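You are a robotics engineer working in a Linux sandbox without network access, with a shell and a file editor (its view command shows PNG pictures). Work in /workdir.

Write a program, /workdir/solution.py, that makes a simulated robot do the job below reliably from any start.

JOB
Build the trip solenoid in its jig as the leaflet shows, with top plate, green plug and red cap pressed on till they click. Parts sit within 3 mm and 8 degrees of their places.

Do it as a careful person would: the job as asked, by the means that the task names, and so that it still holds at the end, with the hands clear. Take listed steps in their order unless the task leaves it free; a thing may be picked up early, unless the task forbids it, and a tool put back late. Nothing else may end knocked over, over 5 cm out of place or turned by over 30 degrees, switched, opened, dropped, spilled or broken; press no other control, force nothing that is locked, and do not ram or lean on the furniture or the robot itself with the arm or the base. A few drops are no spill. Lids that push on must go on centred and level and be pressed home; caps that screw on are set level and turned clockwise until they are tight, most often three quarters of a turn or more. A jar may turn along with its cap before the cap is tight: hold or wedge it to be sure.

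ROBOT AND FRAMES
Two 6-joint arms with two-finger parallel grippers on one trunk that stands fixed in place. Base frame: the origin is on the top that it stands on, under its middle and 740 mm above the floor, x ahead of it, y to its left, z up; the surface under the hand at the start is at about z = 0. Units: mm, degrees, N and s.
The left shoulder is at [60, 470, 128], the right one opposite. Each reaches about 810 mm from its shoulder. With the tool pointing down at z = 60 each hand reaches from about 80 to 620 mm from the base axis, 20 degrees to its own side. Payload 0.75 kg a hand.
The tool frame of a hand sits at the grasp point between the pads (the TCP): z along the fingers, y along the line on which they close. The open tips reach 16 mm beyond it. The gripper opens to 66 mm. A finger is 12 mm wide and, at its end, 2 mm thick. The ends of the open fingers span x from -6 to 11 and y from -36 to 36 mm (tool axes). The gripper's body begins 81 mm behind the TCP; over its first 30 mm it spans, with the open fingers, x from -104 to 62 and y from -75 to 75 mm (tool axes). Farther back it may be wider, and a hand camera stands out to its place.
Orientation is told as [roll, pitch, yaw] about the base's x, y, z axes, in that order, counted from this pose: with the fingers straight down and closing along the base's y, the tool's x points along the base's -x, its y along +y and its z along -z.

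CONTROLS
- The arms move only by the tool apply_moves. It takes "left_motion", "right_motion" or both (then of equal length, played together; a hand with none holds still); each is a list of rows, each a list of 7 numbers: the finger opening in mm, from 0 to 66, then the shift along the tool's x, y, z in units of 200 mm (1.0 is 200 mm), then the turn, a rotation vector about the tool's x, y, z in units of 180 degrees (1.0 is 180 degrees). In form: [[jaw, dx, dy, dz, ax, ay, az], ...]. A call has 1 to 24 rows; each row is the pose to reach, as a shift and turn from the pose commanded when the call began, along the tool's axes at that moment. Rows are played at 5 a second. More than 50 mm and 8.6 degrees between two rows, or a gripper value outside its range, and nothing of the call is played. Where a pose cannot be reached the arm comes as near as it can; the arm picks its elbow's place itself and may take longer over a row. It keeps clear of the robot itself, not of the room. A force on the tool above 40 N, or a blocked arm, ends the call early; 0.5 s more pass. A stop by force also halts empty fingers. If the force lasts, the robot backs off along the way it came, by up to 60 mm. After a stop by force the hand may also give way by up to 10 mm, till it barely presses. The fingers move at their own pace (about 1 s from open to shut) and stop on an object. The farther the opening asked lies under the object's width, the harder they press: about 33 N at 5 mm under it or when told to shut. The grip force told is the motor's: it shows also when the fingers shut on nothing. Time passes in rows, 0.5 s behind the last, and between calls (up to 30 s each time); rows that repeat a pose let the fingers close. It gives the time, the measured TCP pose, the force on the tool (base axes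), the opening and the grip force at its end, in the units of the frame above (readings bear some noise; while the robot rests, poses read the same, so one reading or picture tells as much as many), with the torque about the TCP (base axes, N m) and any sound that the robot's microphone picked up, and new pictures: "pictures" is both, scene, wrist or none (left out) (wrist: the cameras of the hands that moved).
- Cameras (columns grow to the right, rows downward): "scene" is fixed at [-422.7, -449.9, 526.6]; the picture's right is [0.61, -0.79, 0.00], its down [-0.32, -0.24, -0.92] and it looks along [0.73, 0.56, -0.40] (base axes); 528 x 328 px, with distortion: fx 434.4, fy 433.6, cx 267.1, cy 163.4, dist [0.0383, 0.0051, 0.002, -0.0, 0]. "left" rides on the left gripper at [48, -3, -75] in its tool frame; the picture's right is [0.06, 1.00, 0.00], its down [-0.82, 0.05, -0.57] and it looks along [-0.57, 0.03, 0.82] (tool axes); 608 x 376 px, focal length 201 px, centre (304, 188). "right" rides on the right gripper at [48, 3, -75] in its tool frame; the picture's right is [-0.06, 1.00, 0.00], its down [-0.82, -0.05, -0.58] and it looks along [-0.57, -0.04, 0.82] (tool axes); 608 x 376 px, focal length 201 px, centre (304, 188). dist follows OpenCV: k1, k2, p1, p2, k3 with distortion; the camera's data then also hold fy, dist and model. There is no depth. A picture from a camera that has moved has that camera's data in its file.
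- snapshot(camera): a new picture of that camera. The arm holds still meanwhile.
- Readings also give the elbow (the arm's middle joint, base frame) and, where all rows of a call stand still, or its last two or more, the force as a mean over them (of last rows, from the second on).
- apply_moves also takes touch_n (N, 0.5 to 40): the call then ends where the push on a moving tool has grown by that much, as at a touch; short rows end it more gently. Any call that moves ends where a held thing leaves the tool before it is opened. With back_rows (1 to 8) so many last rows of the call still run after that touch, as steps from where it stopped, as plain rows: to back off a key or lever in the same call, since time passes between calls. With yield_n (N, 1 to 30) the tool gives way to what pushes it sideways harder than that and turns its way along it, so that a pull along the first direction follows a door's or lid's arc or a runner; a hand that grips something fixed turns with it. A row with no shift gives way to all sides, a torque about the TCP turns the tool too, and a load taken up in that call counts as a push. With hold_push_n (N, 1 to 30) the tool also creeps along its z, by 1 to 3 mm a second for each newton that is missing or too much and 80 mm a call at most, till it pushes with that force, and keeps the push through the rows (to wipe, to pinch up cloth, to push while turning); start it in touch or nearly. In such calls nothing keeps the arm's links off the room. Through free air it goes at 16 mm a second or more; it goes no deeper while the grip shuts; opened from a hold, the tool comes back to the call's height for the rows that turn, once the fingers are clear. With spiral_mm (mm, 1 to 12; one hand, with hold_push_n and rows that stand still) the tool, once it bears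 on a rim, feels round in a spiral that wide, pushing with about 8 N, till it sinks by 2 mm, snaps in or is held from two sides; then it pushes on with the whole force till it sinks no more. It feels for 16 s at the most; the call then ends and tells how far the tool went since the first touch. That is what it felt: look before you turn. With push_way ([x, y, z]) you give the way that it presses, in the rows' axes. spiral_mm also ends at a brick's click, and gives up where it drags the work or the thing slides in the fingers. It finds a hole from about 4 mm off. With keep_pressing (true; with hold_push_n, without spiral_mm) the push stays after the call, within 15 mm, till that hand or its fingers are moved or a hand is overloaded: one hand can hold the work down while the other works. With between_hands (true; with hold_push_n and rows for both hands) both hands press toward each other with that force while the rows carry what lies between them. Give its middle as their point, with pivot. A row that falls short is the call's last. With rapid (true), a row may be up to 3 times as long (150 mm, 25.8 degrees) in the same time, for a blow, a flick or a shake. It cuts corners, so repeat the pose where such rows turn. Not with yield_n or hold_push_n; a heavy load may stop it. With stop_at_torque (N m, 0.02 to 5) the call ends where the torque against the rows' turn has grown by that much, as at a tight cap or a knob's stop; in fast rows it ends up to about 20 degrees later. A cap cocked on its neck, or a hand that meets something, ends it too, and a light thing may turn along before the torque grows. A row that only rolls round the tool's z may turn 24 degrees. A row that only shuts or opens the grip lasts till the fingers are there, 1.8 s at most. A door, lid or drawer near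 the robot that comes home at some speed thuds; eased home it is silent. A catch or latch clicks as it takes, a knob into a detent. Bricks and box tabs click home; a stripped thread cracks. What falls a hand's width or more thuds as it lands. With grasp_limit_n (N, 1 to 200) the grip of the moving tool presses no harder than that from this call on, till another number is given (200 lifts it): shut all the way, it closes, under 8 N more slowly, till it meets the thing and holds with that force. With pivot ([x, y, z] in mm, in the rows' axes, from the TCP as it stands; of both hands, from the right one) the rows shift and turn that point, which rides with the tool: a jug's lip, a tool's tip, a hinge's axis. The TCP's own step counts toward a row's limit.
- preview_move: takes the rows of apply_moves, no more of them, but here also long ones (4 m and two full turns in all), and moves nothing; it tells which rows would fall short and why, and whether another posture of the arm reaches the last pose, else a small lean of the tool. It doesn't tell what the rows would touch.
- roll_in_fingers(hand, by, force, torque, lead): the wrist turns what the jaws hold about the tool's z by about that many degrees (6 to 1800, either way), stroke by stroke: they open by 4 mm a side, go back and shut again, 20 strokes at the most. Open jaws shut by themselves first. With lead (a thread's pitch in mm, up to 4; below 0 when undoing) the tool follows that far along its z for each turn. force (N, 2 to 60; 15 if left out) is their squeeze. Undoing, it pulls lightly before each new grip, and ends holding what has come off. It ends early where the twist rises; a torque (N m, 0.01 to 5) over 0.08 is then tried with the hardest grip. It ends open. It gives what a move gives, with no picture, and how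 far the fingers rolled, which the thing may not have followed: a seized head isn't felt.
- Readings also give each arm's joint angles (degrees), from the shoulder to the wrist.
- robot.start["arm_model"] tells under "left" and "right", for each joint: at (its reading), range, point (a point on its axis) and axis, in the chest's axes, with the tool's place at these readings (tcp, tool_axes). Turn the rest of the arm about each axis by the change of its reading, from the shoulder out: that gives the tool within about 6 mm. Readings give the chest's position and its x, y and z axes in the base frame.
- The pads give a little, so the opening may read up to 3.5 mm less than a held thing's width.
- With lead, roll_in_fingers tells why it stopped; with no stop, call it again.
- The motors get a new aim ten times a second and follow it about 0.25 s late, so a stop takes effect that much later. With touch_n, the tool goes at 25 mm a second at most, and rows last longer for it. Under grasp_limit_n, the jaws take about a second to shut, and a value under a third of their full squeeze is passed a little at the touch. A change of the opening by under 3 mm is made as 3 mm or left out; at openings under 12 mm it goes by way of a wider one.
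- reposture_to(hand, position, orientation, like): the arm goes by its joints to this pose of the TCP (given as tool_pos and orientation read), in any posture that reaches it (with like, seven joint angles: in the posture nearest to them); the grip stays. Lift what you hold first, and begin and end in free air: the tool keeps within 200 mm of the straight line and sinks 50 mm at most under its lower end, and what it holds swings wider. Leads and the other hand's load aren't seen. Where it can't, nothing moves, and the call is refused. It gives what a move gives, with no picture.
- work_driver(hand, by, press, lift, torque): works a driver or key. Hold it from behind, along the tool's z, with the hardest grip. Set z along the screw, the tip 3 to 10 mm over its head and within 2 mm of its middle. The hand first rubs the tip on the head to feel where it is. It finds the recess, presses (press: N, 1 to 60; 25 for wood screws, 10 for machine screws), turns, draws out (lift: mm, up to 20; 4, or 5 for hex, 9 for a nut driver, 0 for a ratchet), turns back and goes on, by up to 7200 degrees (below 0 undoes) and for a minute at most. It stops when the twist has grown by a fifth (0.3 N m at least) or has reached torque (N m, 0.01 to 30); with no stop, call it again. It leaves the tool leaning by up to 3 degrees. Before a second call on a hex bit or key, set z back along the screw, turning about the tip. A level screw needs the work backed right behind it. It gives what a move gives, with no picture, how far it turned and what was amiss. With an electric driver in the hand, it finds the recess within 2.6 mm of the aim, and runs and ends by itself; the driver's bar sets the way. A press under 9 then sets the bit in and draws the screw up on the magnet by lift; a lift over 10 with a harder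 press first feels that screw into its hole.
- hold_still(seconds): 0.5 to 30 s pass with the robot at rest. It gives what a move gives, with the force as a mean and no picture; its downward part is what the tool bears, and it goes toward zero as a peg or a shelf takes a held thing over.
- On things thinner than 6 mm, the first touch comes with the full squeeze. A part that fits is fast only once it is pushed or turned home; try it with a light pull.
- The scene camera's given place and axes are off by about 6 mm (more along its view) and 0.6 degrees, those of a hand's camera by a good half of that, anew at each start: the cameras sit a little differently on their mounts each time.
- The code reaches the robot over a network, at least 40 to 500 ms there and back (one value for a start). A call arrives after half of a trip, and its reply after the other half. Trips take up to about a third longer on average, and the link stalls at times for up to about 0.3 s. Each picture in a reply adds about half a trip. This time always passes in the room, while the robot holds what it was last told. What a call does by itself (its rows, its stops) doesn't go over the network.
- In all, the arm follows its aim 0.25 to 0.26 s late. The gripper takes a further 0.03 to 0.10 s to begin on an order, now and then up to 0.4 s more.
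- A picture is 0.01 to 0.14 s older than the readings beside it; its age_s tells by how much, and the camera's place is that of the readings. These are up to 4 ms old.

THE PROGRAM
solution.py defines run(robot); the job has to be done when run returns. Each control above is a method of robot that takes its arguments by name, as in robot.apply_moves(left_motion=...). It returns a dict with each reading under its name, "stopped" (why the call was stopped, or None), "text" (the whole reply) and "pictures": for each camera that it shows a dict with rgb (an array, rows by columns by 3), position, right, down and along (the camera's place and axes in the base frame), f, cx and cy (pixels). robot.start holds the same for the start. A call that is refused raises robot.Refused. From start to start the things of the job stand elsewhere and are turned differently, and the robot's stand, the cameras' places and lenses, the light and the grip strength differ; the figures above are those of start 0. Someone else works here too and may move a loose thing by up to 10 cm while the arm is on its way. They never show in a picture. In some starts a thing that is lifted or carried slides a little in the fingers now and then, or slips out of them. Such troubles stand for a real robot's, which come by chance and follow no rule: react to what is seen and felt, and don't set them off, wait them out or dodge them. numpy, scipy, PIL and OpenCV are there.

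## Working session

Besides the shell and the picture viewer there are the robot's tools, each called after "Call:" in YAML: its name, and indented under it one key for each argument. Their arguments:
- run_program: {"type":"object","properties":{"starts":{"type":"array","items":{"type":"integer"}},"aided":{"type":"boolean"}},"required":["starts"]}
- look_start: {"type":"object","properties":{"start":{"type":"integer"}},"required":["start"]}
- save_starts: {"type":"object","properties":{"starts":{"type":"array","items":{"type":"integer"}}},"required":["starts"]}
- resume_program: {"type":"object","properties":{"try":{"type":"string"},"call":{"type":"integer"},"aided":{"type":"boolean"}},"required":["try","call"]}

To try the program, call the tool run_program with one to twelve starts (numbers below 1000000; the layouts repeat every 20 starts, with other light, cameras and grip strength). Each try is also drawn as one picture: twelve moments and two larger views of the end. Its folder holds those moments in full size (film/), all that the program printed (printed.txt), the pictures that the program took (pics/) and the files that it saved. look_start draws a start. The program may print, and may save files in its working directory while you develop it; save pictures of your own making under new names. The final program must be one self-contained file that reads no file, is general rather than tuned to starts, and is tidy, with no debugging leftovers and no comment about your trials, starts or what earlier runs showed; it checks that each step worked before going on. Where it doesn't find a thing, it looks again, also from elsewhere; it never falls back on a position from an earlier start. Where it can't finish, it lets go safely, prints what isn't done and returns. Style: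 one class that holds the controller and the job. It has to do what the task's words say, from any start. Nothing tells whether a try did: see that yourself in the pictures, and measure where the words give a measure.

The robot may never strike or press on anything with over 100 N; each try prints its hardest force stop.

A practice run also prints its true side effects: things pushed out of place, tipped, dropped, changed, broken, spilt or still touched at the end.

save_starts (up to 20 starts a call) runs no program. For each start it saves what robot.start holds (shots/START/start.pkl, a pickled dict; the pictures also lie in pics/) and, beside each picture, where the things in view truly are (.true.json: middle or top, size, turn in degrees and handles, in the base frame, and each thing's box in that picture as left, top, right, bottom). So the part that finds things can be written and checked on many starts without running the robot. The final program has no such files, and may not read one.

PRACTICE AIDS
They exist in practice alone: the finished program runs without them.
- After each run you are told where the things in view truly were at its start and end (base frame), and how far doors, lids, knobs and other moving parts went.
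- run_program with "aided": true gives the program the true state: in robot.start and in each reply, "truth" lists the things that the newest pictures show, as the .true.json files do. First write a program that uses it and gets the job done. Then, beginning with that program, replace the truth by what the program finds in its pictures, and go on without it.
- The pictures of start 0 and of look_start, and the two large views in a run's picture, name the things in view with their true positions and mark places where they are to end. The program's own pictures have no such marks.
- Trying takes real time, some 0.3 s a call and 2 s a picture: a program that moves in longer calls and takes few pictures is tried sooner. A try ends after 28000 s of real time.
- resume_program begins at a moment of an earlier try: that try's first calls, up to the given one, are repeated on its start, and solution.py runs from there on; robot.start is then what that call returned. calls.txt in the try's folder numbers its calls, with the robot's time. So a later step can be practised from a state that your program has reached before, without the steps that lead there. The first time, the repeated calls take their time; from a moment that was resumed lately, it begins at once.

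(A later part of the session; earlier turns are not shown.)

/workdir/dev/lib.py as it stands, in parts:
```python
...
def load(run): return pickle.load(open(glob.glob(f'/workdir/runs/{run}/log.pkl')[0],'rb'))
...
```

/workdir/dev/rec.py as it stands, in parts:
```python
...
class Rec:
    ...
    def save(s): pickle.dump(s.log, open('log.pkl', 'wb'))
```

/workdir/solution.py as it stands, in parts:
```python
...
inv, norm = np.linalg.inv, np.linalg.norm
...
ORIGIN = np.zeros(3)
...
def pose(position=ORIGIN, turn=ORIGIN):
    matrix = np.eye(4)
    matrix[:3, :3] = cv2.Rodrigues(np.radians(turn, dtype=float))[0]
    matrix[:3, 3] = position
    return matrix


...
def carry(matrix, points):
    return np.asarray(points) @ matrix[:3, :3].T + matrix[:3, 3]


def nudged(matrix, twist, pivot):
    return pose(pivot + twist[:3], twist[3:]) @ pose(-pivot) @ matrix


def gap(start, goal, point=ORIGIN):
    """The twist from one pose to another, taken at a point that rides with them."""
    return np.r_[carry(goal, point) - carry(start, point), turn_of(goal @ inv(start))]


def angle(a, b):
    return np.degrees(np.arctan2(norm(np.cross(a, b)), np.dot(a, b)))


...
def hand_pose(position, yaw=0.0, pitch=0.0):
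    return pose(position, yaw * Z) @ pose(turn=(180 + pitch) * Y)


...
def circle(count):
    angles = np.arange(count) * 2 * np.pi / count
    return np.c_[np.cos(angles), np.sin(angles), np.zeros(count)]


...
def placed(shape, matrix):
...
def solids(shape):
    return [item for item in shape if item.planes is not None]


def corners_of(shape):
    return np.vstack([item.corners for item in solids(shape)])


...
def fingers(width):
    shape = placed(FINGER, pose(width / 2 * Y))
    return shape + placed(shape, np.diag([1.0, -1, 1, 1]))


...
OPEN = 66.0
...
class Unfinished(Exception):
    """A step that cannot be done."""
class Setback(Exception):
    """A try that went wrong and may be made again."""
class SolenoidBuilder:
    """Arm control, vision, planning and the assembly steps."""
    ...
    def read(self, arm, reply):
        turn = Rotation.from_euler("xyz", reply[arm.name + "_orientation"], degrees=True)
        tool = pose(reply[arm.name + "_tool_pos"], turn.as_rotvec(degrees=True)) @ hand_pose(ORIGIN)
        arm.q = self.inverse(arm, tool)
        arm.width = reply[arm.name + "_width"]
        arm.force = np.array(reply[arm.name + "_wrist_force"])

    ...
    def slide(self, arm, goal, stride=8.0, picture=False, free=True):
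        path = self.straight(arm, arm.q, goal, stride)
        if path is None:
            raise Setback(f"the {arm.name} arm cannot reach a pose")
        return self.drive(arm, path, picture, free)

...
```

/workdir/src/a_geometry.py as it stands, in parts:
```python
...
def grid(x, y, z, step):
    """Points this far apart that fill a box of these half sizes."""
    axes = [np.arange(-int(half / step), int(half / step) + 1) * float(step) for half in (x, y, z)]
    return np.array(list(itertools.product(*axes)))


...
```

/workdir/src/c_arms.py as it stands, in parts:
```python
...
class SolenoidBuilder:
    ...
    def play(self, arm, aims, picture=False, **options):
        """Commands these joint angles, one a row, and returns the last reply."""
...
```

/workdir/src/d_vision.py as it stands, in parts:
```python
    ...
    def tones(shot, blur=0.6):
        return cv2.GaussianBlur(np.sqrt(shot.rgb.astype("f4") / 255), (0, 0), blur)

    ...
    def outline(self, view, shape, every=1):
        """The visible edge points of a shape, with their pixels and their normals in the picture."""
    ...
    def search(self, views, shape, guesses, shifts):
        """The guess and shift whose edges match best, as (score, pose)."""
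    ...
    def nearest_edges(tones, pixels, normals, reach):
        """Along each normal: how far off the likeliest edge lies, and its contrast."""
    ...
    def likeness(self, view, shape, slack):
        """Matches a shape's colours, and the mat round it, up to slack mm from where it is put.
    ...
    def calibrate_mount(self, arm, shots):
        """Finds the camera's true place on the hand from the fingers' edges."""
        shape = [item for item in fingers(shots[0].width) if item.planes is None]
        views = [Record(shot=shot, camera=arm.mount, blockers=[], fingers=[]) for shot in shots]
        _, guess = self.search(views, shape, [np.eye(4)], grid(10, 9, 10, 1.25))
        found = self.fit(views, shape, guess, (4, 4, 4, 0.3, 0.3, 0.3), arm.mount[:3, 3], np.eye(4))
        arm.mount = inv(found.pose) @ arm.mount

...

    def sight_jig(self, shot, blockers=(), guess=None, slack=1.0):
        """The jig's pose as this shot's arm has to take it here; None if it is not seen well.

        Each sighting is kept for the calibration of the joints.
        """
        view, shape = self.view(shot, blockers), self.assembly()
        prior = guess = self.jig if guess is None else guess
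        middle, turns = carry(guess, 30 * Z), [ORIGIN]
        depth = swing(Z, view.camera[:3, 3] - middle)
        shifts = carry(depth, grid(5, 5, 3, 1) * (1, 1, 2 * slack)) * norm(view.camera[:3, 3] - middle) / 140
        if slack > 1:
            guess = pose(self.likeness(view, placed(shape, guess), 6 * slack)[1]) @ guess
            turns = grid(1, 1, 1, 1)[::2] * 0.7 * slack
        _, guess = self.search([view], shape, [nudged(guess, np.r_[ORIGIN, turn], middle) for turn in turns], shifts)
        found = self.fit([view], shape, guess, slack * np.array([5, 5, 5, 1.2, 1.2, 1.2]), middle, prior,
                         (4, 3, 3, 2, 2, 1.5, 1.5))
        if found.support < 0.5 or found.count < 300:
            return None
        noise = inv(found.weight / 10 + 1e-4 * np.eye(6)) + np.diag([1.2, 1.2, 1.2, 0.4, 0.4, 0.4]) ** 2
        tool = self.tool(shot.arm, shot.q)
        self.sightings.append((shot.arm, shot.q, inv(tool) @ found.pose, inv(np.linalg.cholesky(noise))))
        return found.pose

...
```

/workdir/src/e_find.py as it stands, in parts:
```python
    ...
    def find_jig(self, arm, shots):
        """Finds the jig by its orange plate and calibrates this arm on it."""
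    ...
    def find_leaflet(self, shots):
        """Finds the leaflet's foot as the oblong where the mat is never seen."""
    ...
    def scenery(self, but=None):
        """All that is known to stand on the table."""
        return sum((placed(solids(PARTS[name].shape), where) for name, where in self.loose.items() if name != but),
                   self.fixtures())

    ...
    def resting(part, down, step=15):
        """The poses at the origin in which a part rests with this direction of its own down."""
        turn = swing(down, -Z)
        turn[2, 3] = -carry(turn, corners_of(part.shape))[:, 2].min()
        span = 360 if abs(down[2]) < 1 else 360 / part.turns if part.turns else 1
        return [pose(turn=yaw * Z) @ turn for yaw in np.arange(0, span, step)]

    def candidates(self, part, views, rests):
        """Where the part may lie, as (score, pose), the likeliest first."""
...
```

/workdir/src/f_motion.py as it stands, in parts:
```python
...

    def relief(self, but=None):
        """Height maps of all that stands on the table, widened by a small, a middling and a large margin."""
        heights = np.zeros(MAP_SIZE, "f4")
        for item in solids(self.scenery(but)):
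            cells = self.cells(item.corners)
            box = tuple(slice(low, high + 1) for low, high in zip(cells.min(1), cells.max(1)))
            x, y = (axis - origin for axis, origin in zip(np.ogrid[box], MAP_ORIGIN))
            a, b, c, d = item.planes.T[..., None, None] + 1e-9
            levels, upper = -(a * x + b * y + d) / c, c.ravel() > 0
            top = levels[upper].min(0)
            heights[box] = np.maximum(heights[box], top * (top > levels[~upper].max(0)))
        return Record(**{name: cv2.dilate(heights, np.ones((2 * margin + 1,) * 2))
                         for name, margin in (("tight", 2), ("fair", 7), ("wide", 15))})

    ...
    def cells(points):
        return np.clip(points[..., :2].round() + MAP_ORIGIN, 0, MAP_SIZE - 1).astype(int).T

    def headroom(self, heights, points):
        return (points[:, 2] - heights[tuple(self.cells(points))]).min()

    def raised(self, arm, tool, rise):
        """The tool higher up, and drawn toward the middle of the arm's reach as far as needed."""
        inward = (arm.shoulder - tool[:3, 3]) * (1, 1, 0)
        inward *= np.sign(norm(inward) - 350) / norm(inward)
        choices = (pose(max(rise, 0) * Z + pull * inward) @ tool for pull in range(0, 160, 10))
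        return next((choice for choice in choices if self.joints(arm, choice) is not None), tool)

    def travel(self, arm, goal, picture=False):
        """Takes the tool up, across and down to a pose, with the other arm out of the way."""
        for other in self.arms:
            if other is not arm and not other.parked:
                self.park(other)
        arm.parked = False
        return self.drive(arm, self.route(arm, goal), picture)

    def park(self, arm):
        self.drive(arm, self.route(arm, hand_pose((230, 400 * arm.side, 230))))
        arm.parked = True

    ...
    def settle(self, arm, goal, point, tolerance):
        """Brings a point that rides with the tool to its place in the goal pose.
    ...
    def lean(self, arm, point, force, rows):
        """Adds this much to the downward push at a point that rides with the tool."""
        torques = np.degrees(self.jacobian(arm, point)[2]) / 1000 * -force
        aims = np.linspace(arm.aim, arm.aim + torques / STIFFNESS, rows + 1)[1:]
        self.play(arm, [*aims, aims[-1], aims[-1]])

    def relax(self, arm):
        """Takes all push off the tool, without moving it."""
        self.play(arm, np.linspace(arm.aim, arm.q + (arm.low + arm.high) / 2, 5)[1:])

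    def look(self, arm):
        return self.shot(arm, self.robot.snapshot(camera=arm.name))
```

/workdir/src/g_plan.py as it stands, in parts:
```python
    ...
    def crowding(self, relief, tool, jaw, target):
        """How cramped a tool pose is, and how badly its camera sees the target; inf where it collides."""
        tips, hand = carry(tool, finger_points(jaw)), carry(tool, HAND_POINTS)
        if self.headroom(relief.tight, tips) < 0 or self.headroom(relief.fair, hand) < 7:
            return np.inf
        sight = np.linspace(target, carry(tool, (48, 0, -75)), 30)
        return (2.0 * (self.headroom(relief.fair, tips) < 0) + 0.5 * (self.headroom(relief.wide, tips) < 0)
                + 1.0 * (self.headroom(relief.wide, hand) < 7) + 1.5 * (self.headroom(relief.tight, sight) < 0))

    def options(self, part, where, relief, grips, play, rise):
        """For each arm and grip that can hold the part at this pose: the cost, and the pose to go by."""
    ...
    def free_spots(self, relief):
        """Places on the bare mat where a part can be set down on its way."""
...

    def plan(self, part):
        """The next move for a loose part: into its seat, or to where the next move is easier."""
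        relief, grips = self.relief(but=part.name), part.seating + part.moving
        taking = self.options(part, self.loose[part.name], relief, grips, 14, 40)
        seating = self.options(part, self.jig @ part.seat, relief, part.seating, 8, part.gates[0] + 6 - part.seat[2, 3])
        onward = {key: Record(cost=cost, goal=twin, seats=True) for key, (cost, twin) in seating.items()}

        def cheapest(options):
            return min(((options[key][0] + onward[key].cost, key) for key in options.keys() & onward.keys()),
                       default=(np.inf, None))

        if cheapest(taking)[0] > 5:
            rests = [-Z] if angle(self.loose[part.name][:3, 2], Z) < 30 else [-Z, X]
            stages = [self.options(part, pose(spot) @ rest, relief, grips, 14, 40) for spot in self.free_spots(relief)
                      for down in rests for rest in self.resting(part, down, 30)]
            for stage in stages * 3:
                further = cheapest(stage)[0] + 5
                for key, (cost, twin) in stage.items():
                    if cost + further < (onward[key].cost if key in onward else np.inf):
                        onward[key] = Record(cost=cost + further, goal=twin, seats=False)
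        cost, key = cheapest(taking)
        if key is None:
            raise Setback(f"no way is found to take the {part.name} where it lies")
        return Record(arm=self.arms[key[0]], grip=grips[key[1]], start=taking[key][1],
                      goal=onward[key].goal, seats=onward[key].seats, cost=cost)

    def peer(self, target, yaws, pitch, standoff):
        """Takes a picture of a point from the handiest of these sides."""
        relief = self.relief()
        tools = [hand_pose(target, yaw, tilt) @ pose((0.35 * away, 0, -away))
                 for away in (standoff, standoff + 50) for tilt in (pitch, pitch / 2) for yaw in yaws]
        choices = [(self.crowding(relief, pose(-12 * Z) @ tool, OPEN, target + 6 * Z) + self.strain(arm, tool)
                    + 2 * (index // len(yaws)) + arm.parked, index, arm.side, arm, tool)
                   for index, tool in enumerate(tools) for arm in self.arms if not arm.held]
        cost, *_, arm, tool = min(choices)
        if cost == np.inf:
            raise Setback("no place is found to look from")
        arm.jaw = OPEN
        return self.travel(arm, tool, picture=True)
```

View /workdir/pics/m.png

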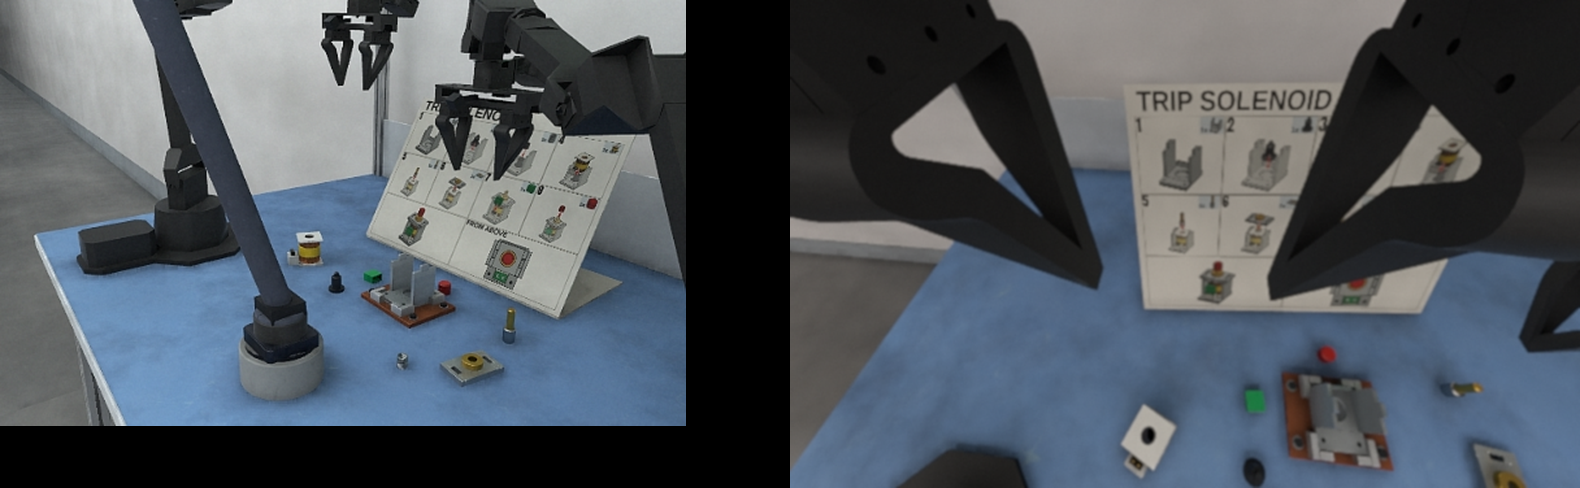

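```bash
cd /workdir && python - <<'EOF'
p='src/f_motion.py'; s=open(p).read()
s=s.replace('''    def relief(self, but=None):''','''    def relief(self, but=None, extra=()):''').replace("for item in solids(self.scenery(but)):","for item in solids([*self.scenery(but), *extra]):")
open(p,'w').write(s)
p='src/g_plan.py'; s=open(p).read()
a=s.index("    def plan(self"); b=s.index("    def peer(")
s=s[:a]+'''    def relief_ahead(self, part):
        """The relief as it will be when this part's turn has come."""
        earlier = itertools.takewhile(lambda other: other is not part, PARTS.values())
        return self.relief(part.name, sum((placed(other.shape, self.jig @ other.seat) for other in earlier), []))

    def plan(self, part, early=False):
        """The next move for a loose part: into its seat, or to where the next move is easier."""
        relief, grips = self.relief_ahead(part), part.seating + part.moving
        taking = self.options(part, self.loose[part.name], self.relief(part.name) if early else relief, grips, 14, 40)
        seating = self.options(part, self.jig @ part.seat, relief, part.seating, 8, part.gates[0] + 6 - part.seat[2, 3])
        ends = [(key, cost, twin, True) for key, (cost, twin) in seating.items()]

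        def cheapest(options, ends):
            return min(((options[key][0] + cost, key, twin, seats) for key, cost, twin, seats in ends if key in options),
                       key=lambda choice: choice[0], default=(np.inf,))

        if early or cheapest(taking, ends)[0] > 5:
            rests = [-Z] if angle(self.loose[part.name][:3, 2], Z) < 30 else [-Z, X]
            stages = [self.options(part, pose(spot) @ rest, relief, grips, 14, 40) for spot in self.free_spots(relief)
                      for down in rests for rest in self.resting(part, down, 30)]
            aside = {}
            for stage in stages * 3:
                further = cheapest(stage, ends + list(aside.values()))[0] + 5
                for key, (cost, twin) in stage.items():
                    if cost + further < aside.get(key, (key, np.inf))[1]:
                        aside[key] = (key, cost + further, twin, False)
            ends = ends * (not early) + list(aside.values())
        cost, *choice = cheapest(taking, ends)
        if not choice:
            raise Setback(f"no way is found to take the {part.name} where it lies")
        key, goal, seats = choice
        return Record(arm=self.arms[key[0]], grip=grips[key[1]], start=taking[key][1], goal=goal, seats=seats, cost=cost)

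'''+s[b:]
s=s.replace('''        return (2.0 * (self.headroom(relief.fair, tips) < 0) + 0.5 * (self.headroom(relief.wide, tips) < 0)
''','''        near = (tips[:, 2] < relief.fair[tuple(self.cells(tips))]).sum()
        return (np.sqrt(near) / 2 + 0.5 * (self.headroom(relief.wide, tips) < 0)
''')
open(p,'w').write(s)
EOF
cat > src/h_handle.py <<'EOF'

    # ---------------------------------------------------------------------- handling parts

    def track(self, part, shots, guess, slack):
        """Fits a loose part near where it is thought to be; None if it is not there."""
        blockers = self.scenery(but=part.name)
        views = [self.view(shot, blockers) for shot in shots]
        score, shift, _ = self.likeness(views[-1], placed(solids(part.shape), guess), slack)
        guess = pose(shift) @ guess
        middle = carry(guess, corners_of(part.shape).mean(0))
        plain = part.turns == 0 and abs(guess[2, 2]) > 0.99
        turns = [0] if plain else np.linspace(-1.2, 1.2, 9) * slack
        _, guess = self.search(views[-1:], part.shape, [nudged(guess, np.r_[ORIGIN, turn * Z], middle) for turn in turns],
                               grid(3, 3, 0, 0.5))
        found = self.fit(views, part.shape, guess, (4, 4, 1.5, 0.15, 0.15, 0.01 if plain else 4), middle)
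        found.score = score
        return found if found.support > 0.45 and score > 0.4 else None

    def pick(self, part, move):
        """Takes a loose part with the planned grip and lifts it."""
        arm, grip, where = move.arm, move.grip, move.start
        arm.jaw = min(OPEN, grip.width + 14)
        top = carry(where, corners_of(part.shape))[:, 2].max()
        clear = top - carry(where @ grip.tool, 16 * Z)[2]
        shots = [self.travel(arm, self.raised(arm, where @ grip.tool, clear + 18), picture=True)]
        for slack in (12, 4):
            found = self.track(part, shots, where, slack)
            if found is None:
                raise Setback(f"the {part.name} is not where it was")
            self.loose[part.name] = where = found.pose
            if slack == 12:
                self.slide(arm, self.raised(arm, where @ grip.tool, clear + 5))
                shots.append(self.slide(arm, where @ grip.tool, picture=True))
        self.settle(arm, where @ grip.tool, 12 * Z, 0.6)
        held = inv(self.tool(arm)) @ where
        self.grip(arm, max(grip.width - 9, 0))
        arm.held = Record(part=part, pose=held, width=grip.width)
        del self.loose[part.name]
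        self.check_hold(arm, self.slide(arm, self.raised(arm, self.tool(arm), 35), picture=True))

    def check_hold(self, arm, shot):
        """Measures anew how the part lies between the fingers."""
        held = arm.held
        if not -4.5 < arm.width - held.width < 2.5:
            raise Setback(f"the {held.part.name} is not in the hand")
        view, shape = self.view(shot, tool=np.eye(4)), held.part.shape
        pads = np.array([2.0, 0, 12])
        _, guess = self.search([view], shape, [nudged(held.pose, np.r_[ORIGIN, turn * Y], pads) for turn in (0, -3, 3)],
                               grid(2.5, 1.5, 0, 0.5))
        found = self.fit([view], shape, guess, (2, 1, 0.7, 0.7, 1.5, 1.5), pads)
        if found.support < 0.4:
            raise Setback(f"the {held.part.name} has shifted in the hand")
        held.pose = found.pose

    def holding(self, arm, goal):
        """The tool pose that brings the held part to this pose, or to one that is as good."""
        tool = goal @ inv(arm.held.pose)
        return tool

    def foot(self, arm):
        return carry(self.tool(arm), arm.held.pose[:3, 3])

    def descend(self, arm, depth):
        """Lowers the held part straight down and tells by how much it falls short."""
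        point, goal = arm.held.pose[:3, 3], self.foot(arm)[2] - depth
        self.slide(arm, pose(-depth * Z) @ self.tool(arm), stride=2.5, free=False)
        if self.foot(arm)[2] > goal + 0.8:
            self.lean(arm, point, 2, 2)
        return self.foot(arm)[2] - goal

    def let_go(self, arm, play):
        """Opens the fingers a little and draws them up."""
        self.relax(arm)
        self.grip(arm, min(OPEN, arm.held.width + play))
        arm.held = None
        return self.slide(arm, self.raised(arm, self.tool(arm), 40), picture=True, free=False)

    def set_down(self, part, move):
        arm = move.arm
        goal = pose(12 * Z) @ move.goal
        self.check_hold(arm, self.travel(arm, self.holding(arm, goal), picture=True))
        self.settle(arm, self.holding(arm, pose(5 * Z) @ move.goal), arm.held.pose[:3, 3], 3)
        for _ in range(5):
            if self.descend(arm, 4) > 2:
                break
        where = self.tool(arm) @ arm.held.pose
        self.loose[part.name] = pose((where - move.goal)[:3, 3] * (1, 1, 0)) @ move.goal
        found = self.track(part, [self.let_go(arm, 14)], self.loose[part.name], 6)
        if found is None:
            raise Setback(f"the {part.name} did not stay where it was put")

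    def align(self, arm, seat, height, jig, shot=None):
        """Brings the held part's foot to this height over its seat and returns the jig's pose as seen."""
        part = arm.held.part
        for turn in range(4):
            shot = shot or self.look(arm)
            self.check_hold(arm, shot)
            seen = self.sight_jig(shot, placed(part.shape, self.tool(arm) @ arm.held.pose), jig)
            if seen is None:
                raise Setback("the jig is not seen well")
            jig, shot = seen, None
            goal = self.holding(arm, jig @ pose((height - seat[2, 3]) * Z) @ seat)
            error = gap(self.tool(arm), goal, arm.held.pose[:3, 3])
            if norm(error[:2]) < 0.35 and abs(error[2]) < 1.8 and norm(error[3:5]) < 2 and abs(error[5]) < 0.7:
                break
            self.settle(arm, goal, arm.held.pose[:3, 3], 0.25)
        return jig

    def insert(self, part, move):
        arm, jig, seat = move.arm, self.jig, inv(self.jig) @ move.goal
        floor = seat[2, 3]

        def height():
            return carry(inv(jig), self.foot(arm))[2]

        shot = self.travel(arm, self.holding(arm, pose((part.gates[0] + 9 - floor) * Z) @ move.goal), picture=True)
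        for gate, below in zip(part.gates, [gate + 4 for gate in part.gates[1:]] + [floor - 1]):
            for attempt in range(4):
                jig, shot = self.align(arm, seat, gate + 3, jig, shot), None
                self.descend(arm, height() - gate + 4)
                if height() < gate - 1.8:
                    break
                self.slide(arm, pose((gate + 4 - height()) * Z) @ self.tool(arm), free=False)
            else:
                raise Setback(f"the {part.name} does not go in")
            if height() > below + 1:
                self.descend(arm, height() - below)
        if part.clicks:
            self.clicked = False
            for force in (10, 8, 6, 5):
                self.lean(arm, arm.held.pose[:3, 3], force, 3)
                if self.clicked:
                    break
        self.let_go(arm, 8)
        self.seated[part.name] = part.seat
EOF
cat > src/i_job.py <<'EOF'

    # ----------------------------------------------------------------------------- the job

    def sweep(self, arm):
        """Pictures of this arm's half of the table."""
        arm.jaw = OPEN
        shots = [self.slide(arm, hand_pose((230, arm.side * y, 220), arm.side * yaw, pitch), 35, picture=True)
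                 for y, pitch, yaw in ((360, 25, 0), (360, 0, 0), (360, -25, 0), (130, -25, 0), (130, 0, 0),
                                       (130, 25, 0), (130, 0, -60), (200, -20, -90))]
        self.park(arm)
        return shots

    def survey(self):
        for arm in self.arms:
            self.slide(arm, hand_pose((230, self.tool(arm)[1, 3], 240)), 35)
            self.park(arm)
        shots = []
        for arm in self.arms:
            own = self.sweep(arm)
            self.calibrate_mount(arm, own[:3])
            if not self.find_jig(arm, own):
                raise Unfinished("the jig is not found")
            shots += own
        self.find_leaflet(shots)
        for name in ("coil", "plate", "plug", "cap", "core", "plunger", "spring"):
            part, blockers = PARTS[name], self.scenery()
            found = self.candidates(part, [self.view(shot, blockers) for shot in shots], part.rests[:1])
            if found:
                self.loose[name] = found[0][1]

    def install(self, part):
        for _ in range(4):
            move = self.plan(part)
            self.pick(part, move)
            if move.seats:
                return self.insert(part, move)
            self.set_down(part, move)
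EOF
cat > dev/tail.py <<'EOF'

import pickle, time, os, sys, functools, traceback
np.set_printoptions(precision=2, suppress=True, linewidth=200)
class Rec:
    def __init__(s, robot):
        s.r = robot; s.start = robot.start; s.Refused = robot.Refused; s.n = 0; s.last = robot.start; s.truth = {}; s.text = []
    def __getattr__(s, name):
        def call(**kw):
            res = getattr(s.r, name)(**kw); s.n += 1
            if 't' in res: s.last = res
            for t in res.get('truth', []): s.truth[t['name'].split()[-1]] = (s.n, t)
            odd = [l for l in res['text'].split('\n') if not l.startswith(('t:', 'left_', 'right_', 'chest', 'left joints', 'right joints'))]
            if odd and name != 'snapshot': say('   TEXT', ' / '.join(odd)[:400])
            return res
        return call
J = None; DEPTH = [0]; LOG = []; OV = []
def say(*a):
    line = f"[{J.robot.n if J else 0}] " + ' ' * DEPTH[0] + ' '.join(str(x) for x in a); LOG.append(line)
    with open('trace.txt', 'a') as f: f.write(line + '\n')
def wrap(name, after=None, before=None):
    f = getattr(SolenoidBuilder, name)
    @functools.wraps(f)
    def g(self, *a, **k):
        ctx = before(self, *a, **k) if before else None
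        DEPTH[0] += 1
        try: r = f(self, *a, **k)
        except Setback as e: DEPTH[0] -= 1; say(name, 'SETBACK', e); raise
        DEPTH[0] -= 1
        if after: after(self, r, ctx, *a, **k)
        return r
    setattr(SolenoidBuilder, name, g)
def overlay(j, view, shape, label, size=300):
    P, uv, n = j.outline(view, shape)
    if not len(uv): return
    off, g = j.nearest_edges(j.tones(view.shot), uv, n, 1.5)
    u, v = (uv.max(0) + uv.min(0)) / 2; half = (uv.max(0) - uv.min(0)).max() * .62 + 8; sc = size / 2 / half
    M = np.array([[-sc, 0, (u + half) * sc], [0, -sc, (v + half) * sc]], float)
    im = cv2.warpAffine((255 * (view.shot.rgb / 255.) ** .75).astype('uint8'), M, (size, size), flags=cv2.INTER_CUBIC)
    for p, o, gg in zip(uv, off, g):
        a = M @ [*p, 1]; cv2.circle(im, (int(a[0] * 16), int(a[1] * 16)), 10, (0, 255, 0) if abs(o) < .7 and gg > .017 else (255, 0, 255), -1, cv2.LINE_AA, 4)
    for c, w in (((0, 0, 0), 3), ((255, 255, 0), 1)): cv2.putText(im, label, (3, 13), 0, .45, c, w, cv2.LINE_AA)
    os.makedirs('ov', exist_ok=True); OV.append(0); cv2.imwrite(f'ov/{j.robot.n:04d}_{len(OV):03d}_{label.split()[1]}.jpg', im[..., ::-1])
FITS = []
def nameof(shape): return next((p.name for p in PARTS.values() if p.shape is shape), 'jig')
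def a_fit(j, r, c, views, shape, guess, *a, **k):
    j.lastfit = r
    if j.jig is None or not solids(shape): return
    caller = sys._getframe(2).f_code.co_name
    overlay(j, views[-1], placed(shape, r.pose), f"{j.robot.n} {nameof(shape)} {caller} {r.support:.2f}")
    FITS.append(dict(n=j.robot.n, caller=caller, name=nameof(shape), pose=r.pose, guess=guess, support=r.support, tool=j.tool(views[-1].shot.arm, views[-1].shot.q), q=views[-1].shot.q, width=views[-1].shot.width, arm=views[-1].shot.arm.name, mount=views[-1].shot.arm.mount))
def truth(j, name):
    n, t = j.robot.truth.get(name, (0, None))
    return f"truth@{n} {t['centre']} z{t['foot_top_z']} tilt{t['tilt']} yaw{t['yaw']}" if t else ''
def heldtxt(T): return f"{T[:3,3]} axis {np.degrees(T[:2,2])}"
def snapshot_state(j, tag):
    state = {k: v for k, v in j.__dict__.items() if k not in ('robot',)}
    pickle.dump(state, open(f'state_{j.robot.n}.pkl', 'wb')); say('STATE', tag, j.robot.n, 't', j.robot.last['t'])
wrap('fit', a_fit)
wrap('track', lambda j, r, c, part, shots, guess, slack: say('track', part.name, r and f"{r.pose[:3,3]} moved {gap(guess, r.pose)} score {r.score:.2f}", f"sup {j.lastfit.support:.2f}/{j.lastfit.count}", truth(j, part.name)))
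wrap('check_hold', lambda j, r, c, arm, shot: say('hold', f"w{arm.width}", heldtxt(arm.held.pose), 'd', gap(c, arm.held.pose), f"sup {j.lastfit.support:.2f}/{j.lastfit.count}"), lambda j, arm, shot: arm.held.pose)
wrap('sight_jig', lambda j, r, c, shot, *a, **k: j.jig is not None and say('jig', None if r is None else gap(j.jig, r, 50 * Z), f"sup {j.lastfit.support:.2f}/{j.lastfit.count}"))
wrap('settle', lambda j, r, c, arm, goal, point, tol: say('settle', c[0], '->', gap(j.tool(arm), goal, point), j.robot.n - c[1], 'calls'), lambda j, arm, goal, point, tol: (gap(j.tool(arm), goal, point), j.robot.n))
wrap('descend', lambda j, r, c, arm, depth, *a, **k: say('descend', f"{depth:.1f} short {r:.1f} moved", j.foot(arm) - c, 'foot', j.foot(arm) - j.jig[:3, 3], 'F', arm.force), lambda j, arm, *a, **k: j.foot(arm))
wrap('lean', lambda j, r, c, arm, point, force, rows: say('lean', force, 'moved', gap(c[0], j.tool(arm), point), 'dq', arm.q - c[1], 'F', arm.force, 'w', arm.width), lambda j, arm, *a: (j.tool(arm), arm.q))
wrap('travel', lambda j, r, c, arm, goal, *a, **k: say('travel', arm.name, goal[:3, 3], 'err', gap(j.tool(arm), goal)))
wrap('plan', lambda j, r, c, part, *a, **k: say('PLAN', part.name, r.arm.name, 'seats' if r.seats else r.goal[:3, 3], f"cost {r.cost:.1f} tilt {angle((r.start @ r.grip.tool)[:3,2], -Z):.0f}"))
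wrap('let_go', lambda j, r, c, arm, *a, **k: say('let_go', c, truth(j, c)), lambda j, arm, *a, **k: arm.held.part.name)
wrap('install', None, lambda j, part: snapshot_state(j, part.name))
def run(robot):
    global J
    J = j = SolenoidBuilder(Rec(robot)); t0 = time.process_time()
    if RESUME:
        j.__dict__.update(pickle.load(open(f'/workdir/runs/{RESUME[0]}/state_{RESUME[1]}.pkl', 'rb'))); j.robot.n = RESUME[1]
    try: body(j)
    except Exception: say(traceback.format_exc()); print(traceback.format_exc()[-600:])
    pickle.dump(FITS, open('fits.pkl', 'wb'))
    print('calls', j.robot.n, 't', j.robot.last['t'], 'cpu', round(time.process_time() - t0), 'seated', list(j.seated))
EOF
cat > dev/body1.py <<'EOF'
def body(j):
    if not RESUME: j.survey()
    for part in PARTS.values():
        if part.name == 'plug': continue
        if part.name not in j.seated: j.install(part)
EOF
cat > dev/build.sh <<'EOF'
#!/bin/bash
# usage: build.sh BODY [RUN CALL]
cd /workdir
if [ -n "$2" ]; then R="('$2', $3)"; else R=None; fi
(cat src/*.py dev/tail.py; echo "RESUME = $R"; cat dev/$1.py) > solution.py
python -m py_compile solution.py
EOF
chmod +x dev/build.sh; dev/build.sh body1; python dev/p1.py 0 12 14
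```

```text
0 core l0[-90](4) | sprin r0(9)>l0[-90](4) | coil l0[-90](2) | plung r0(7)>l0[-60](2) | plate r0(7)>l0[-60](2) | plug r0(16)>r40(11)>l25[-0](4) | cap r0(7)>l0[-75](2) 4s
12 core l0(9)>r0[90](4) | sprin r0[90](6) | coil l0(7)>r0[90](2) | plung l0(7)>r0[60](2) | plate r0[30](2) | plug r40(11)>l25[-0](4) | cap r0[75](2) 4s
14 core r0[90](5) | sprin r0[90](4) | coil l0(7)>r0[90](2) | plung r0[45](2) | plate r0[90](2) | plug r40(11)>r25[-0](5) | cap r0[75](2) 2s
```

Call:
run_program:
  starts: [10,11]
  aided: true

```text
start 10: the program ran to its end; ended at 159 s after 66 calls; force stops 0; side effects: none; picture: runs/012_start10/film.png
truly, at the start (base frame, mm): iron core middle [394.0, 145.0, 16.0], turned 83.0 degrees; return spring middle [299.0, 371.0, 8.0], turned 137.0 degrees; solenoid coil middle [133.0, 211.0, 24.0], turned 111.0 degrees; solenoid plunger middle [294.0, 251.0, 24.0], turned 31.0 degrees; top plate middle [155.0, 38.0, 8.0], turned 106.0 degrees; terminal plug middle [166.0, 117.0, 7.0], turned -2.0 degrees; striker cap middle [274.0, -228.0, 9.0], turned 133.0 degrees; solenoid yoke middle [292.0, 100.0, 41.0], turned -90.0 degrees; leaflet middle [540.0, 65.0, 133.0], turned -94.0 degrees
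truly, at the end (base frame, mm): return spring middle [299.0, 371.0, 8.0], turned 137.0 degrees; solenoid coil middle [133.0, 211.0, 24.0], turned 111.0 degrees; solenoid plunger middle [294.0, 251.0, 24.0], turned 31.0 degrees; top plate middle [155.0, 38.0, 8.0], turned 106.0 degrees; terminal plug middle [166.0, 117.0, 7.0], turned -2.0 degrees; striker cap middle [274.0, -228.0, 9.0], turned 133.0 degrees; solenoid yoke middle [291.0, 100.0, 41.0], turned -90.0 degrees; leaflet middle [540.0, 65.0, 133.0], turned -94.0 degrees
Traceback (most recent call last):
  File "solution.py", line 1236, in run
    try: body(j)
         ~~~~^^^
  File "solution.py", line 1245, in body
    if part.name not in j.seated: j.install(part)
                                  ~~~~~~~~~^^^^^^
  File "solution.py", line 1188, in g
    try: r = f(self, *a, **k)
             ~^^^^^^^^^^^^^^^
  File "solution.py", line 1159, in install
    self.pick(part, move)
    ~~~~~~~~~^^^^^^^^^^^^
  File "solution.py", line 1019, in pick
    raise Setback(f"the {part.name} is not where it was")
<run_path>.Setback: the spring is not where it was

calls 66 t 158.8 cpu 12 seated ['core']

start 11: the program ran to its end; ended at 160 s after 65 calls; force stops 0; side effects: none; picture: runs/012_start11/film.png
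truly, at the start (base frame, mm): iron core middle [255.0, 126.0, 16.0], turned -3.0 degrees; return spring middle [376.0, 297.0, 8.0], turned -54.0 degrees; solenoid coil middle [326.0, 229.0, 24.0], turned -180.0 degrees; solenoid plunger middle [280.0, 194.0, 24.0], turned 11.0 degrees; top plate middle [402.0, -42.0, 8.0], turned -159.0 degrees; terminal plug middle [202.0, 24.0, 7.0], turned -168.0 degrees; striker cap middle [271.0, 54.0, 9.0], turned -86.0 degrees; solenoid yoke middle [342.0, 100.0, 41.0], turned -90.0 degrees; leaflet middle [612.0, 115.0, 133.0], turned -74.0 degrees
truly, at the end (base frame, mm): iron core middle [351.0, 100.0, 27.0], turned -33.0 degrees; return spring middle [376.0, 297.0, 8.0], turned -54.0 degrees; solenoid coil middle [389.0, 215.0, 24.0], turned -172.0 degrees; solenoid plunger middle [280.0, 194.0, 24.0], turned 11.0 degrees; top plate middle [402.0, -42.0, 8.0], turned -159.0 degrees; terminal plug middle [202.0, 24.0, 7.0], turned -168.0 degrees; striker cap middle [271.0, 54.0, 9.0], turned -86.0 degrees; solenoid yoke middle [342.0, 100.0, 41.0], turned -90.0 degrees; leaflet middle [612.0, 115.0, 133.0], turned -74.0 degrees
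Traceback (most recent call last):
  File "solution.py", line 1236, in run
    try: body(j)
         ~~~~^^^
  File "solution.py", line 1245, in body
    if part.name not in j.seated: j.install(part)
                                  ~~~~~~~~~^^^^^^
  File "solution.py", line 1188, in g
    try: r = f(self, *a, **k)
             ~^^^^^^^^^^^^^^^
  File "solution.py", line 1159, in install
    self.pick(part, move)
    ~~~~~~~~~^^^^^^^^^^^^
  File "solution.py", line 1019, in pick
    raise Setback(f"the {part.name} is not where it was")
<run_path>.Setback: the spring is not where it was

calls 65 t 159.7 cpu 13 seated ['core']
```

```bash
cd /workdir && cat > dev/ov.py <<'EOF'
import sys,glob,os
from PIL import Image
# usage: ov.py cols RUN[:from[:to[:filter]]] ...
fs=[]
for a in sys.argv[2:]:
    p=a.split(':'); lo=int(p[1]) if len(p)>1 and p[1] else 0; hi=int(p[2]) if len(p)>2 and p[2] else 99999; fl=p[3].split(',') if len(p)>3 else ['']
    fs+=[f for f in sorted(glob.glob(f'/workdir/runs/{p[0]}/ov/*')) if lo<=int(os.path.basename(f)[:4])<=hi and any(x in os.path.basename(f) for x in fl)]
if os.path.exists('/workdir/pics/m.png'): os.remove('/workdir/pics/m.png')
cols=int(sys.argv[1]); ims=[Image.open(f) for f in fs[:30]]; W=ims[0].width
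M=Image.new('RGB',(W*cols,W*((len(ims)+cols-1)//cols)))
for i,im in enumerate(ims): M.paste(im,((i%cols)*W,(i//cols)*W))
M.save('/workdir/pics/m.png'); print(len(fs))
EOF
for s in 10 11; do sed -n '/STATE core/,/Traceback/p' runs/012_start$s/trace.txt; done; python dev/ov.py 5 012_start10:40 012_start11:40
```

```text
[22] STATE core 22 t 71.3
[22]  PLAN core left seats cost 4.1 tilt 0
[23]  travel left [396.16 142.39  64.5 ] err [ 0.64  4.02  4.1  -0.41  0.26  0.38]
[23]  track core [393.63 142.08  -1.38] moved [-2.53 -1.81 -1.38 -0.04  0.    0.  ] score 0.94 sup 0.60/176 truth@23 [394.0, 145.0, 16.0] z[0.0, 31.0] tilt0 yaw83.0
[25]  track core [393.59 141.78  -1.75] moved [-0.04 -0.3  -0.37 -0.09 -0.03  0.  ] score 0.94 sup 0.59/347 truth@25 [394.0, 145.0, 16.0] z[0.0, 31.0] tilt0 yaw83.0
[31]  settle [-0.81 -0.11 -1.61  0.31  0.07 -0.08] -> [ 0.92 -1.75 -0.84 -0.29  0.17 -0.07] 6 calls
[33]  hold w14.7 [-0.17  0.06 29.99] axis [ 1.67 -0.06] d [ 0.18 -0.81 -0.06 -0.22 -1.38 -0.04] sup 0.77/133
[34]  travel left [299.39  97.53  54.98] err [ 1.04  0.75 -4.22  0.36  0.72 -0.03]
[34]  hold w14.7 [-0.42  0.11 29.76] axis [ 2.2 -0.2] d [-0.25  0.05 -0.23 -0.14 -0.53 -0.02] sup 0.69/133
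[34]  jig [-0.11  0.22  1.15 -0.01 -0.23 -0.01] sup 0.58/787
[40]  settle [ 0.63  1.4  -9.29  0.87  0.63 -0.05] -> [ 0.3   0.36 -1.    0.16 -0.94 -0.02] 6 calls
[41]  hold w14.7 [-1.69 -0.01 29.9 ] axis [4.54 0.01] d [-1.27 -0.12  0.14  0.21 -2.35  0.08] sup 0.55/130
[41]  jig [-0.25  0.42  1.24  0.06 -0.25  0.06] sup 0.60/734
[43]  settle [ 0.29  1.86 -0.73  2.58 -1.16  0.09] -> [-0.21  0.09 -0.39 -0.22  0.12  0.05] 2 calls
[44]  hold w14.7 [-2.46  0.13 29.98] axis [6.33 0.18] d [-0.78  0.14  0.08  0.16 -1.79  0.06] sup 0.52/126
[44]  jig [-0.14  0.45  1.15 -0.06 -0.2   0.01] sup 0.60/747
[50]  settle [-0.27  0.82 -0.34  1.45  0.    0.06] -> [ 0.1  -0.03  0.38  1.15 -0.1  -0.04] 6 calls
[51]  hold w14.7 [-4.21  0.55 29.95] axis [ 9.67 -0.2 ] d [-1.75  0.42 -0.04 -0.35 -3.38 -0.29] sup 0.40/122
[51]  jig [-0.25  0.44  0.93 -0.14 -0.14 -0.03] sup 0.60/743
[57]  settle [-0.47  1.66  0.28  4.44  0.35 -0.32] -> [-0.71  0.68 -0.28 -0.06  0.14  0.09] 6 calls
[58]  descend 7.3 short 0.4 moved [ 0.63  0.8  -6.88] foot [ 1.16  0.49 13.34] F [ 0.4 -1.8  7.4]
[59]  descend 1.4 short 0.8 moved [-0.    0.45 -0.6 ] foot [ 1.16  0.94 12.73] F [1.  1.1 6.8]
[62]  let_go core truth@62 [300.0, 103.0, 29.0] z[10.0, 48.0] tilt16 yaw79.0
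[62] STATE spring 62 t 148.1
[62]  PLAN spring left seats cost 3.1 tilt 0
[64]  travel left [301.76 367.59  49.7 ] err [-0.62  2.19 -1.15  0.61  0.14  0.04]
[64]  track spring [298.67 369.51  -0.61] moved [-1.63  1.53 -0.61 -0.01  0.    0.  ] score 0.66 sup 0.45/97 truth@64 [299.0, 371.0, 8.0] z[0.0, 16.0] tilt0 yaw137.0
[66]  track spring None sup 0.33/194 truth@66 [299.0, 371.0, 8.0] z[0.0, 16.0] tilt0 yaw137.0
[66] install SETBACK the spring is not where it was
[66] Traceback (most recent call last):
[22] STATE core 22 t 71.7
[22]  PLAN core left seats cost 4.0 tilt 0
[23]  travel left [257.58 119.23  64.5 ] err [ 2.19 -0.19  7.45 -1.1   0.17  0.56]
[23]  track core [257.09 120.4   -1.92] moved [ 0.26 -0.13 -1.92 -0.03 -0.03 -0.  ] score 0.95 sup 0.61/175 truth@23 [255.0, 126.0, 16.0] z[0.0, 31.0] tilt0 yaw-3.0
[25]  track core [257.36 120.    -1.94] moved [ 0.28 -0.39 -0.01 -0.04 -0.05  0.  ] score 0.94 sup 0.58/345 truth@25 [255.0, 126.0, 16.0] z[0.0, 31.0] tilt0 yaw-3.0
[29]  settle [-0.46  0.5  -0.54 -0.21  0.06 -0.3 ] -> [ 0.29  0.01  0.54 -0.33 -0.12 -0.2 ] 4 calls
[31]  hold w14.7 [ 0.73  0.13 28.68] axis [ 1.59 -0.17] d [-0.53 -0.11  0.02 -0.23 -1.25 -0.02] sup 0.75/137
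[32]  travel left [352.25  93.97  53.65] err [ 0.35  0.14  1.54 -0.11 -0.08 -0.2 ]
[32]  hold w14.7 [ 0.59  0.23 28.43] axis [ 2.06 -0.26] d [-0.13  0.1  -0.25 -0.09 -0.47 -0.01] sup 0.61/134
[32]  jig [-0.5   0.66  0.25  0.05 -0.14 -0.12] sup 0.61/750
[38]  settle [-0.12  0.91 -4.46  0.4  -0.14 -0.33] -> [ 2.49 -0.15  0.22  0.02 -0.52  0.12] 6 calls
[39]  hold w14.7 [ 0.45  0.14 28.37] axis [ 2.35 -0.3 ] d [-0.15 -0.09 -0.06 -0.04 -0.29 -0.  ] sup 0.60/134
[39]  jig [-0.73  0.53  0.32  0.1  -0.12 -0.22] sup 0.60/737
[45]  settle [ 2.33 -0.11  0.22  0.36 -0.46  0.02] -> [-0.46  0.01  0.4  -0.37  0.09 -0.19] 6 calls
[46]  hold w14.7 [ 0.8   0.24 28.11] axis [ 2.09 -0.38] d [ 0.36  0.1  -0.26 -0.08  0.26 -0.02] sup 0.61/135
[46]  jig [-0.61  0.78 -0.    0.01 -0.2  -0.19] sup 0.64/741
[52]  settle [-0.4  -0.13 -0.19 -0.72  0.09 -0.18] -> [-0.48  0.31 -0.58 -0.61  0.21  0.12] 6 calls
[53]  hold w14.7 [ 0.8   0.18 27.96] axis [ 2.15 -0.39] d [-0.01 -0.06 -0.15 -0.01 -0.05 -0.  ] sup 0.58/136
[53]  jig [-0.53  0.62  0.17  0.1  -0.05 -0.19] sup 0.61/736
[59]  settle [-0.42  0.21 -0.56 -0.46  0.37  0.13] -> [-0.68  1.21  0.62 -0.48  0.25 -0.18] 6 calls
[61]   lean 2 moved [ 0.27  0.39 -1.08 -0.01  0.09 -0.08] dq [ 0.09  0.09  0.07 -0.07 -0.12  0.2 ] F [-5.4  8.   4. ] w 14.7
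[61]  descend 6.4 short -0.1 moved [ 0.24  0.09 -6.46] foot [ 0.42 -0.44 12.1 ] F [-5.4  8.   4. ]
[64]  let_go core truth@64 [351.0, 100.0, 27.0] z[11.0, 42.0] tilt0 yaw-33.0
[64] STATE spring 64 t 154.3
[64]  PLAN spring left seats cost 3.2 tilt 0
[65]  travel left [377.42 292.38  49.7 ] err [ 0.16  1.11  0.97  0.46  0.02 -0.4 ]
[65]  track spring None sup 0.42/97 truth@65 [376.0, 297.0, 8.0] z[0.0, 16.0] tilt0 yaw-54.0
[65] install SETBACK the spring is not where it was
[65] Traceback (most recent call last):
13
```

View /workdir/pics/m.png

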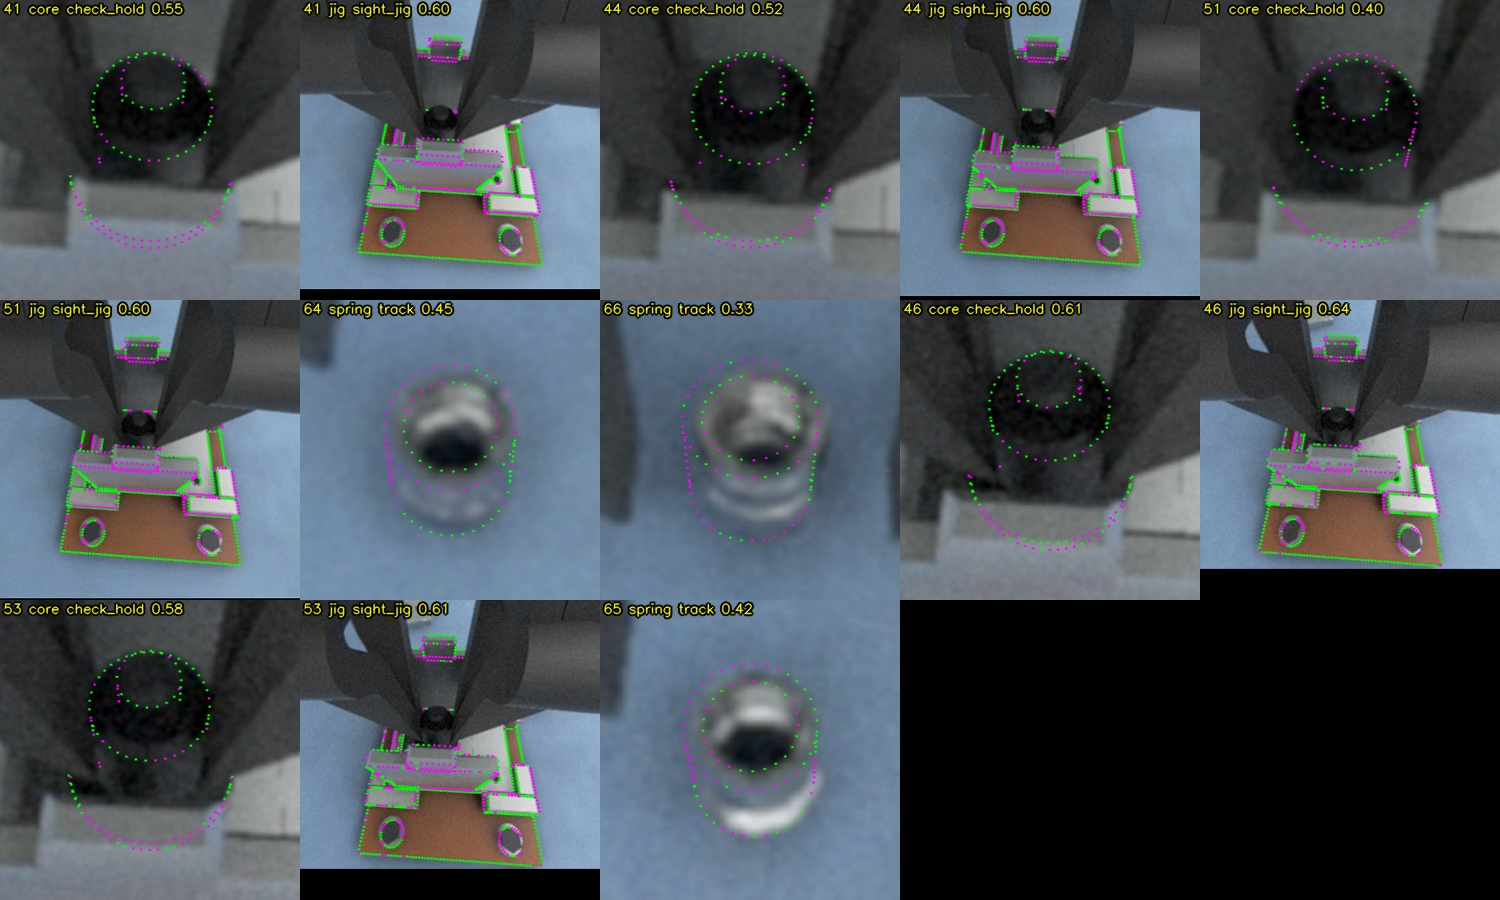

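```bash
cd /workdir && cat > dev/body2.py <<'EOF'
def body(j):
    rng=np.random.default_rng(1); D=[]
    for arm in j.arms:
        j.slide(arm, hand_pose((230, j.tool(arm)[1, 3], 240)), 35); j.park(arm)
    arm=j.arms[0]
    j.slide(arm,hand_pose((280,150,200),-90),30); j.slide(arm,hand_pose((300,60,170),-90),8)
    def rec(tag,aims):
        a0,q0=arm.aim.copy(),arm.q.copy(); r=j.play(arm,aims); D.append((tag,a0,q0,arm.aim.copy(),arm.q.copy(),arm.force,np.array(r['left_joint angles'])))
    E=np.eye(6)
    for mode in ('wiggle2','wiggle6','none'):
      for joint,step in ((3,.1),(4,.1)):
        for sgn in [1]*10+[-1]*14:
            a=arm.aim+sgn*step*E[joint]
            if mode=='wiggle2':
                w=0.5*np.sign((arm.low+arm.high)/2-(arm.aim-arm.q))*E[1]; aims=[a,a+w,a,a]
            elif mode=='wiggle6': aims=[a,a+2.0*E[5],a,a]
            else: aims=[a,a,a,a]
            rec((mode,joint),aims)
    # creep: do the readings change with waiting?
    for k in range(4):
        a=arm.aim+np.array([.5,1,-.7,.5,.6,.5])*(-1)**k*2
        rec(('big',k),[a,a,a]); rec(('wait',k),[a]*3); rec(('wait',k),[a]*10)
    pickle.dump(D,open('steps.pkl','wb'))
EOF
dev/build.sh body2
```

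```text
(no output)
```

Call:
run_program:
  starts: [10]
  aided: true

```text
start 10: the program ran to its end; ended at 242 s after 162 calls; force stops 0; side effects: none; picture: runs/013_start10/film.png
truly, at the start (base frame, mm): iron core middle [394.0, 145.0, 16.0], turned 83.0 degrees; return spring middle [299.0, 371.0, 8.0], turned 137.0 degrees; solenoid coil middle [133.0, 211.0, 24.0], turned 111.0 degrees; solenoid plunger middle [294.0, 251.0, 24.0], turned 31.0 degrees; top plate middle [155.0, 38.0, 8.0], turned 106.0 degrees; terminal plug middle [166.0, 117.0, 7.0], turned -2.0 degrees; striker cap middle [274.0, -228.0, 9.0], turned 133.0 degrees; solenoid yoke middle [292.0, 100.0, 41.0], turned -90.0 degrees; leaflet middle [540.0, 65.0, 133.0], turned -94.0 degrees
truly, at the end (base frame, mm): iron core middle [394.0, 145.0, 16.0], turned 83.0 degrees; return spring middle [299.0, 371.0, 8.0], turned 137.0 degrees; solenoid coil middle [133.0, 211.0, 24.0], turned 111.0 degrees; solenoid plunger middle [294.0, 251.0, 24.0], turned 31.0 degrees; top plate middle [155.0, 38.0, 8.0], turned 106.0 degrees; terminal plug middle [166.0, 117.0, 7.0], turned -2.0 degrees; striker cap middle [274.0, -228.0, 9.0], turned 133.0 degrees; solenoid yoke middle [292.0, 100.0, 41.0], turned -90.0 degrees; leaflet middle [540.0, 65.0, 133.0], turned -94.0 degrees
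calls 162 t 242.1 cpu 1 seated []
```

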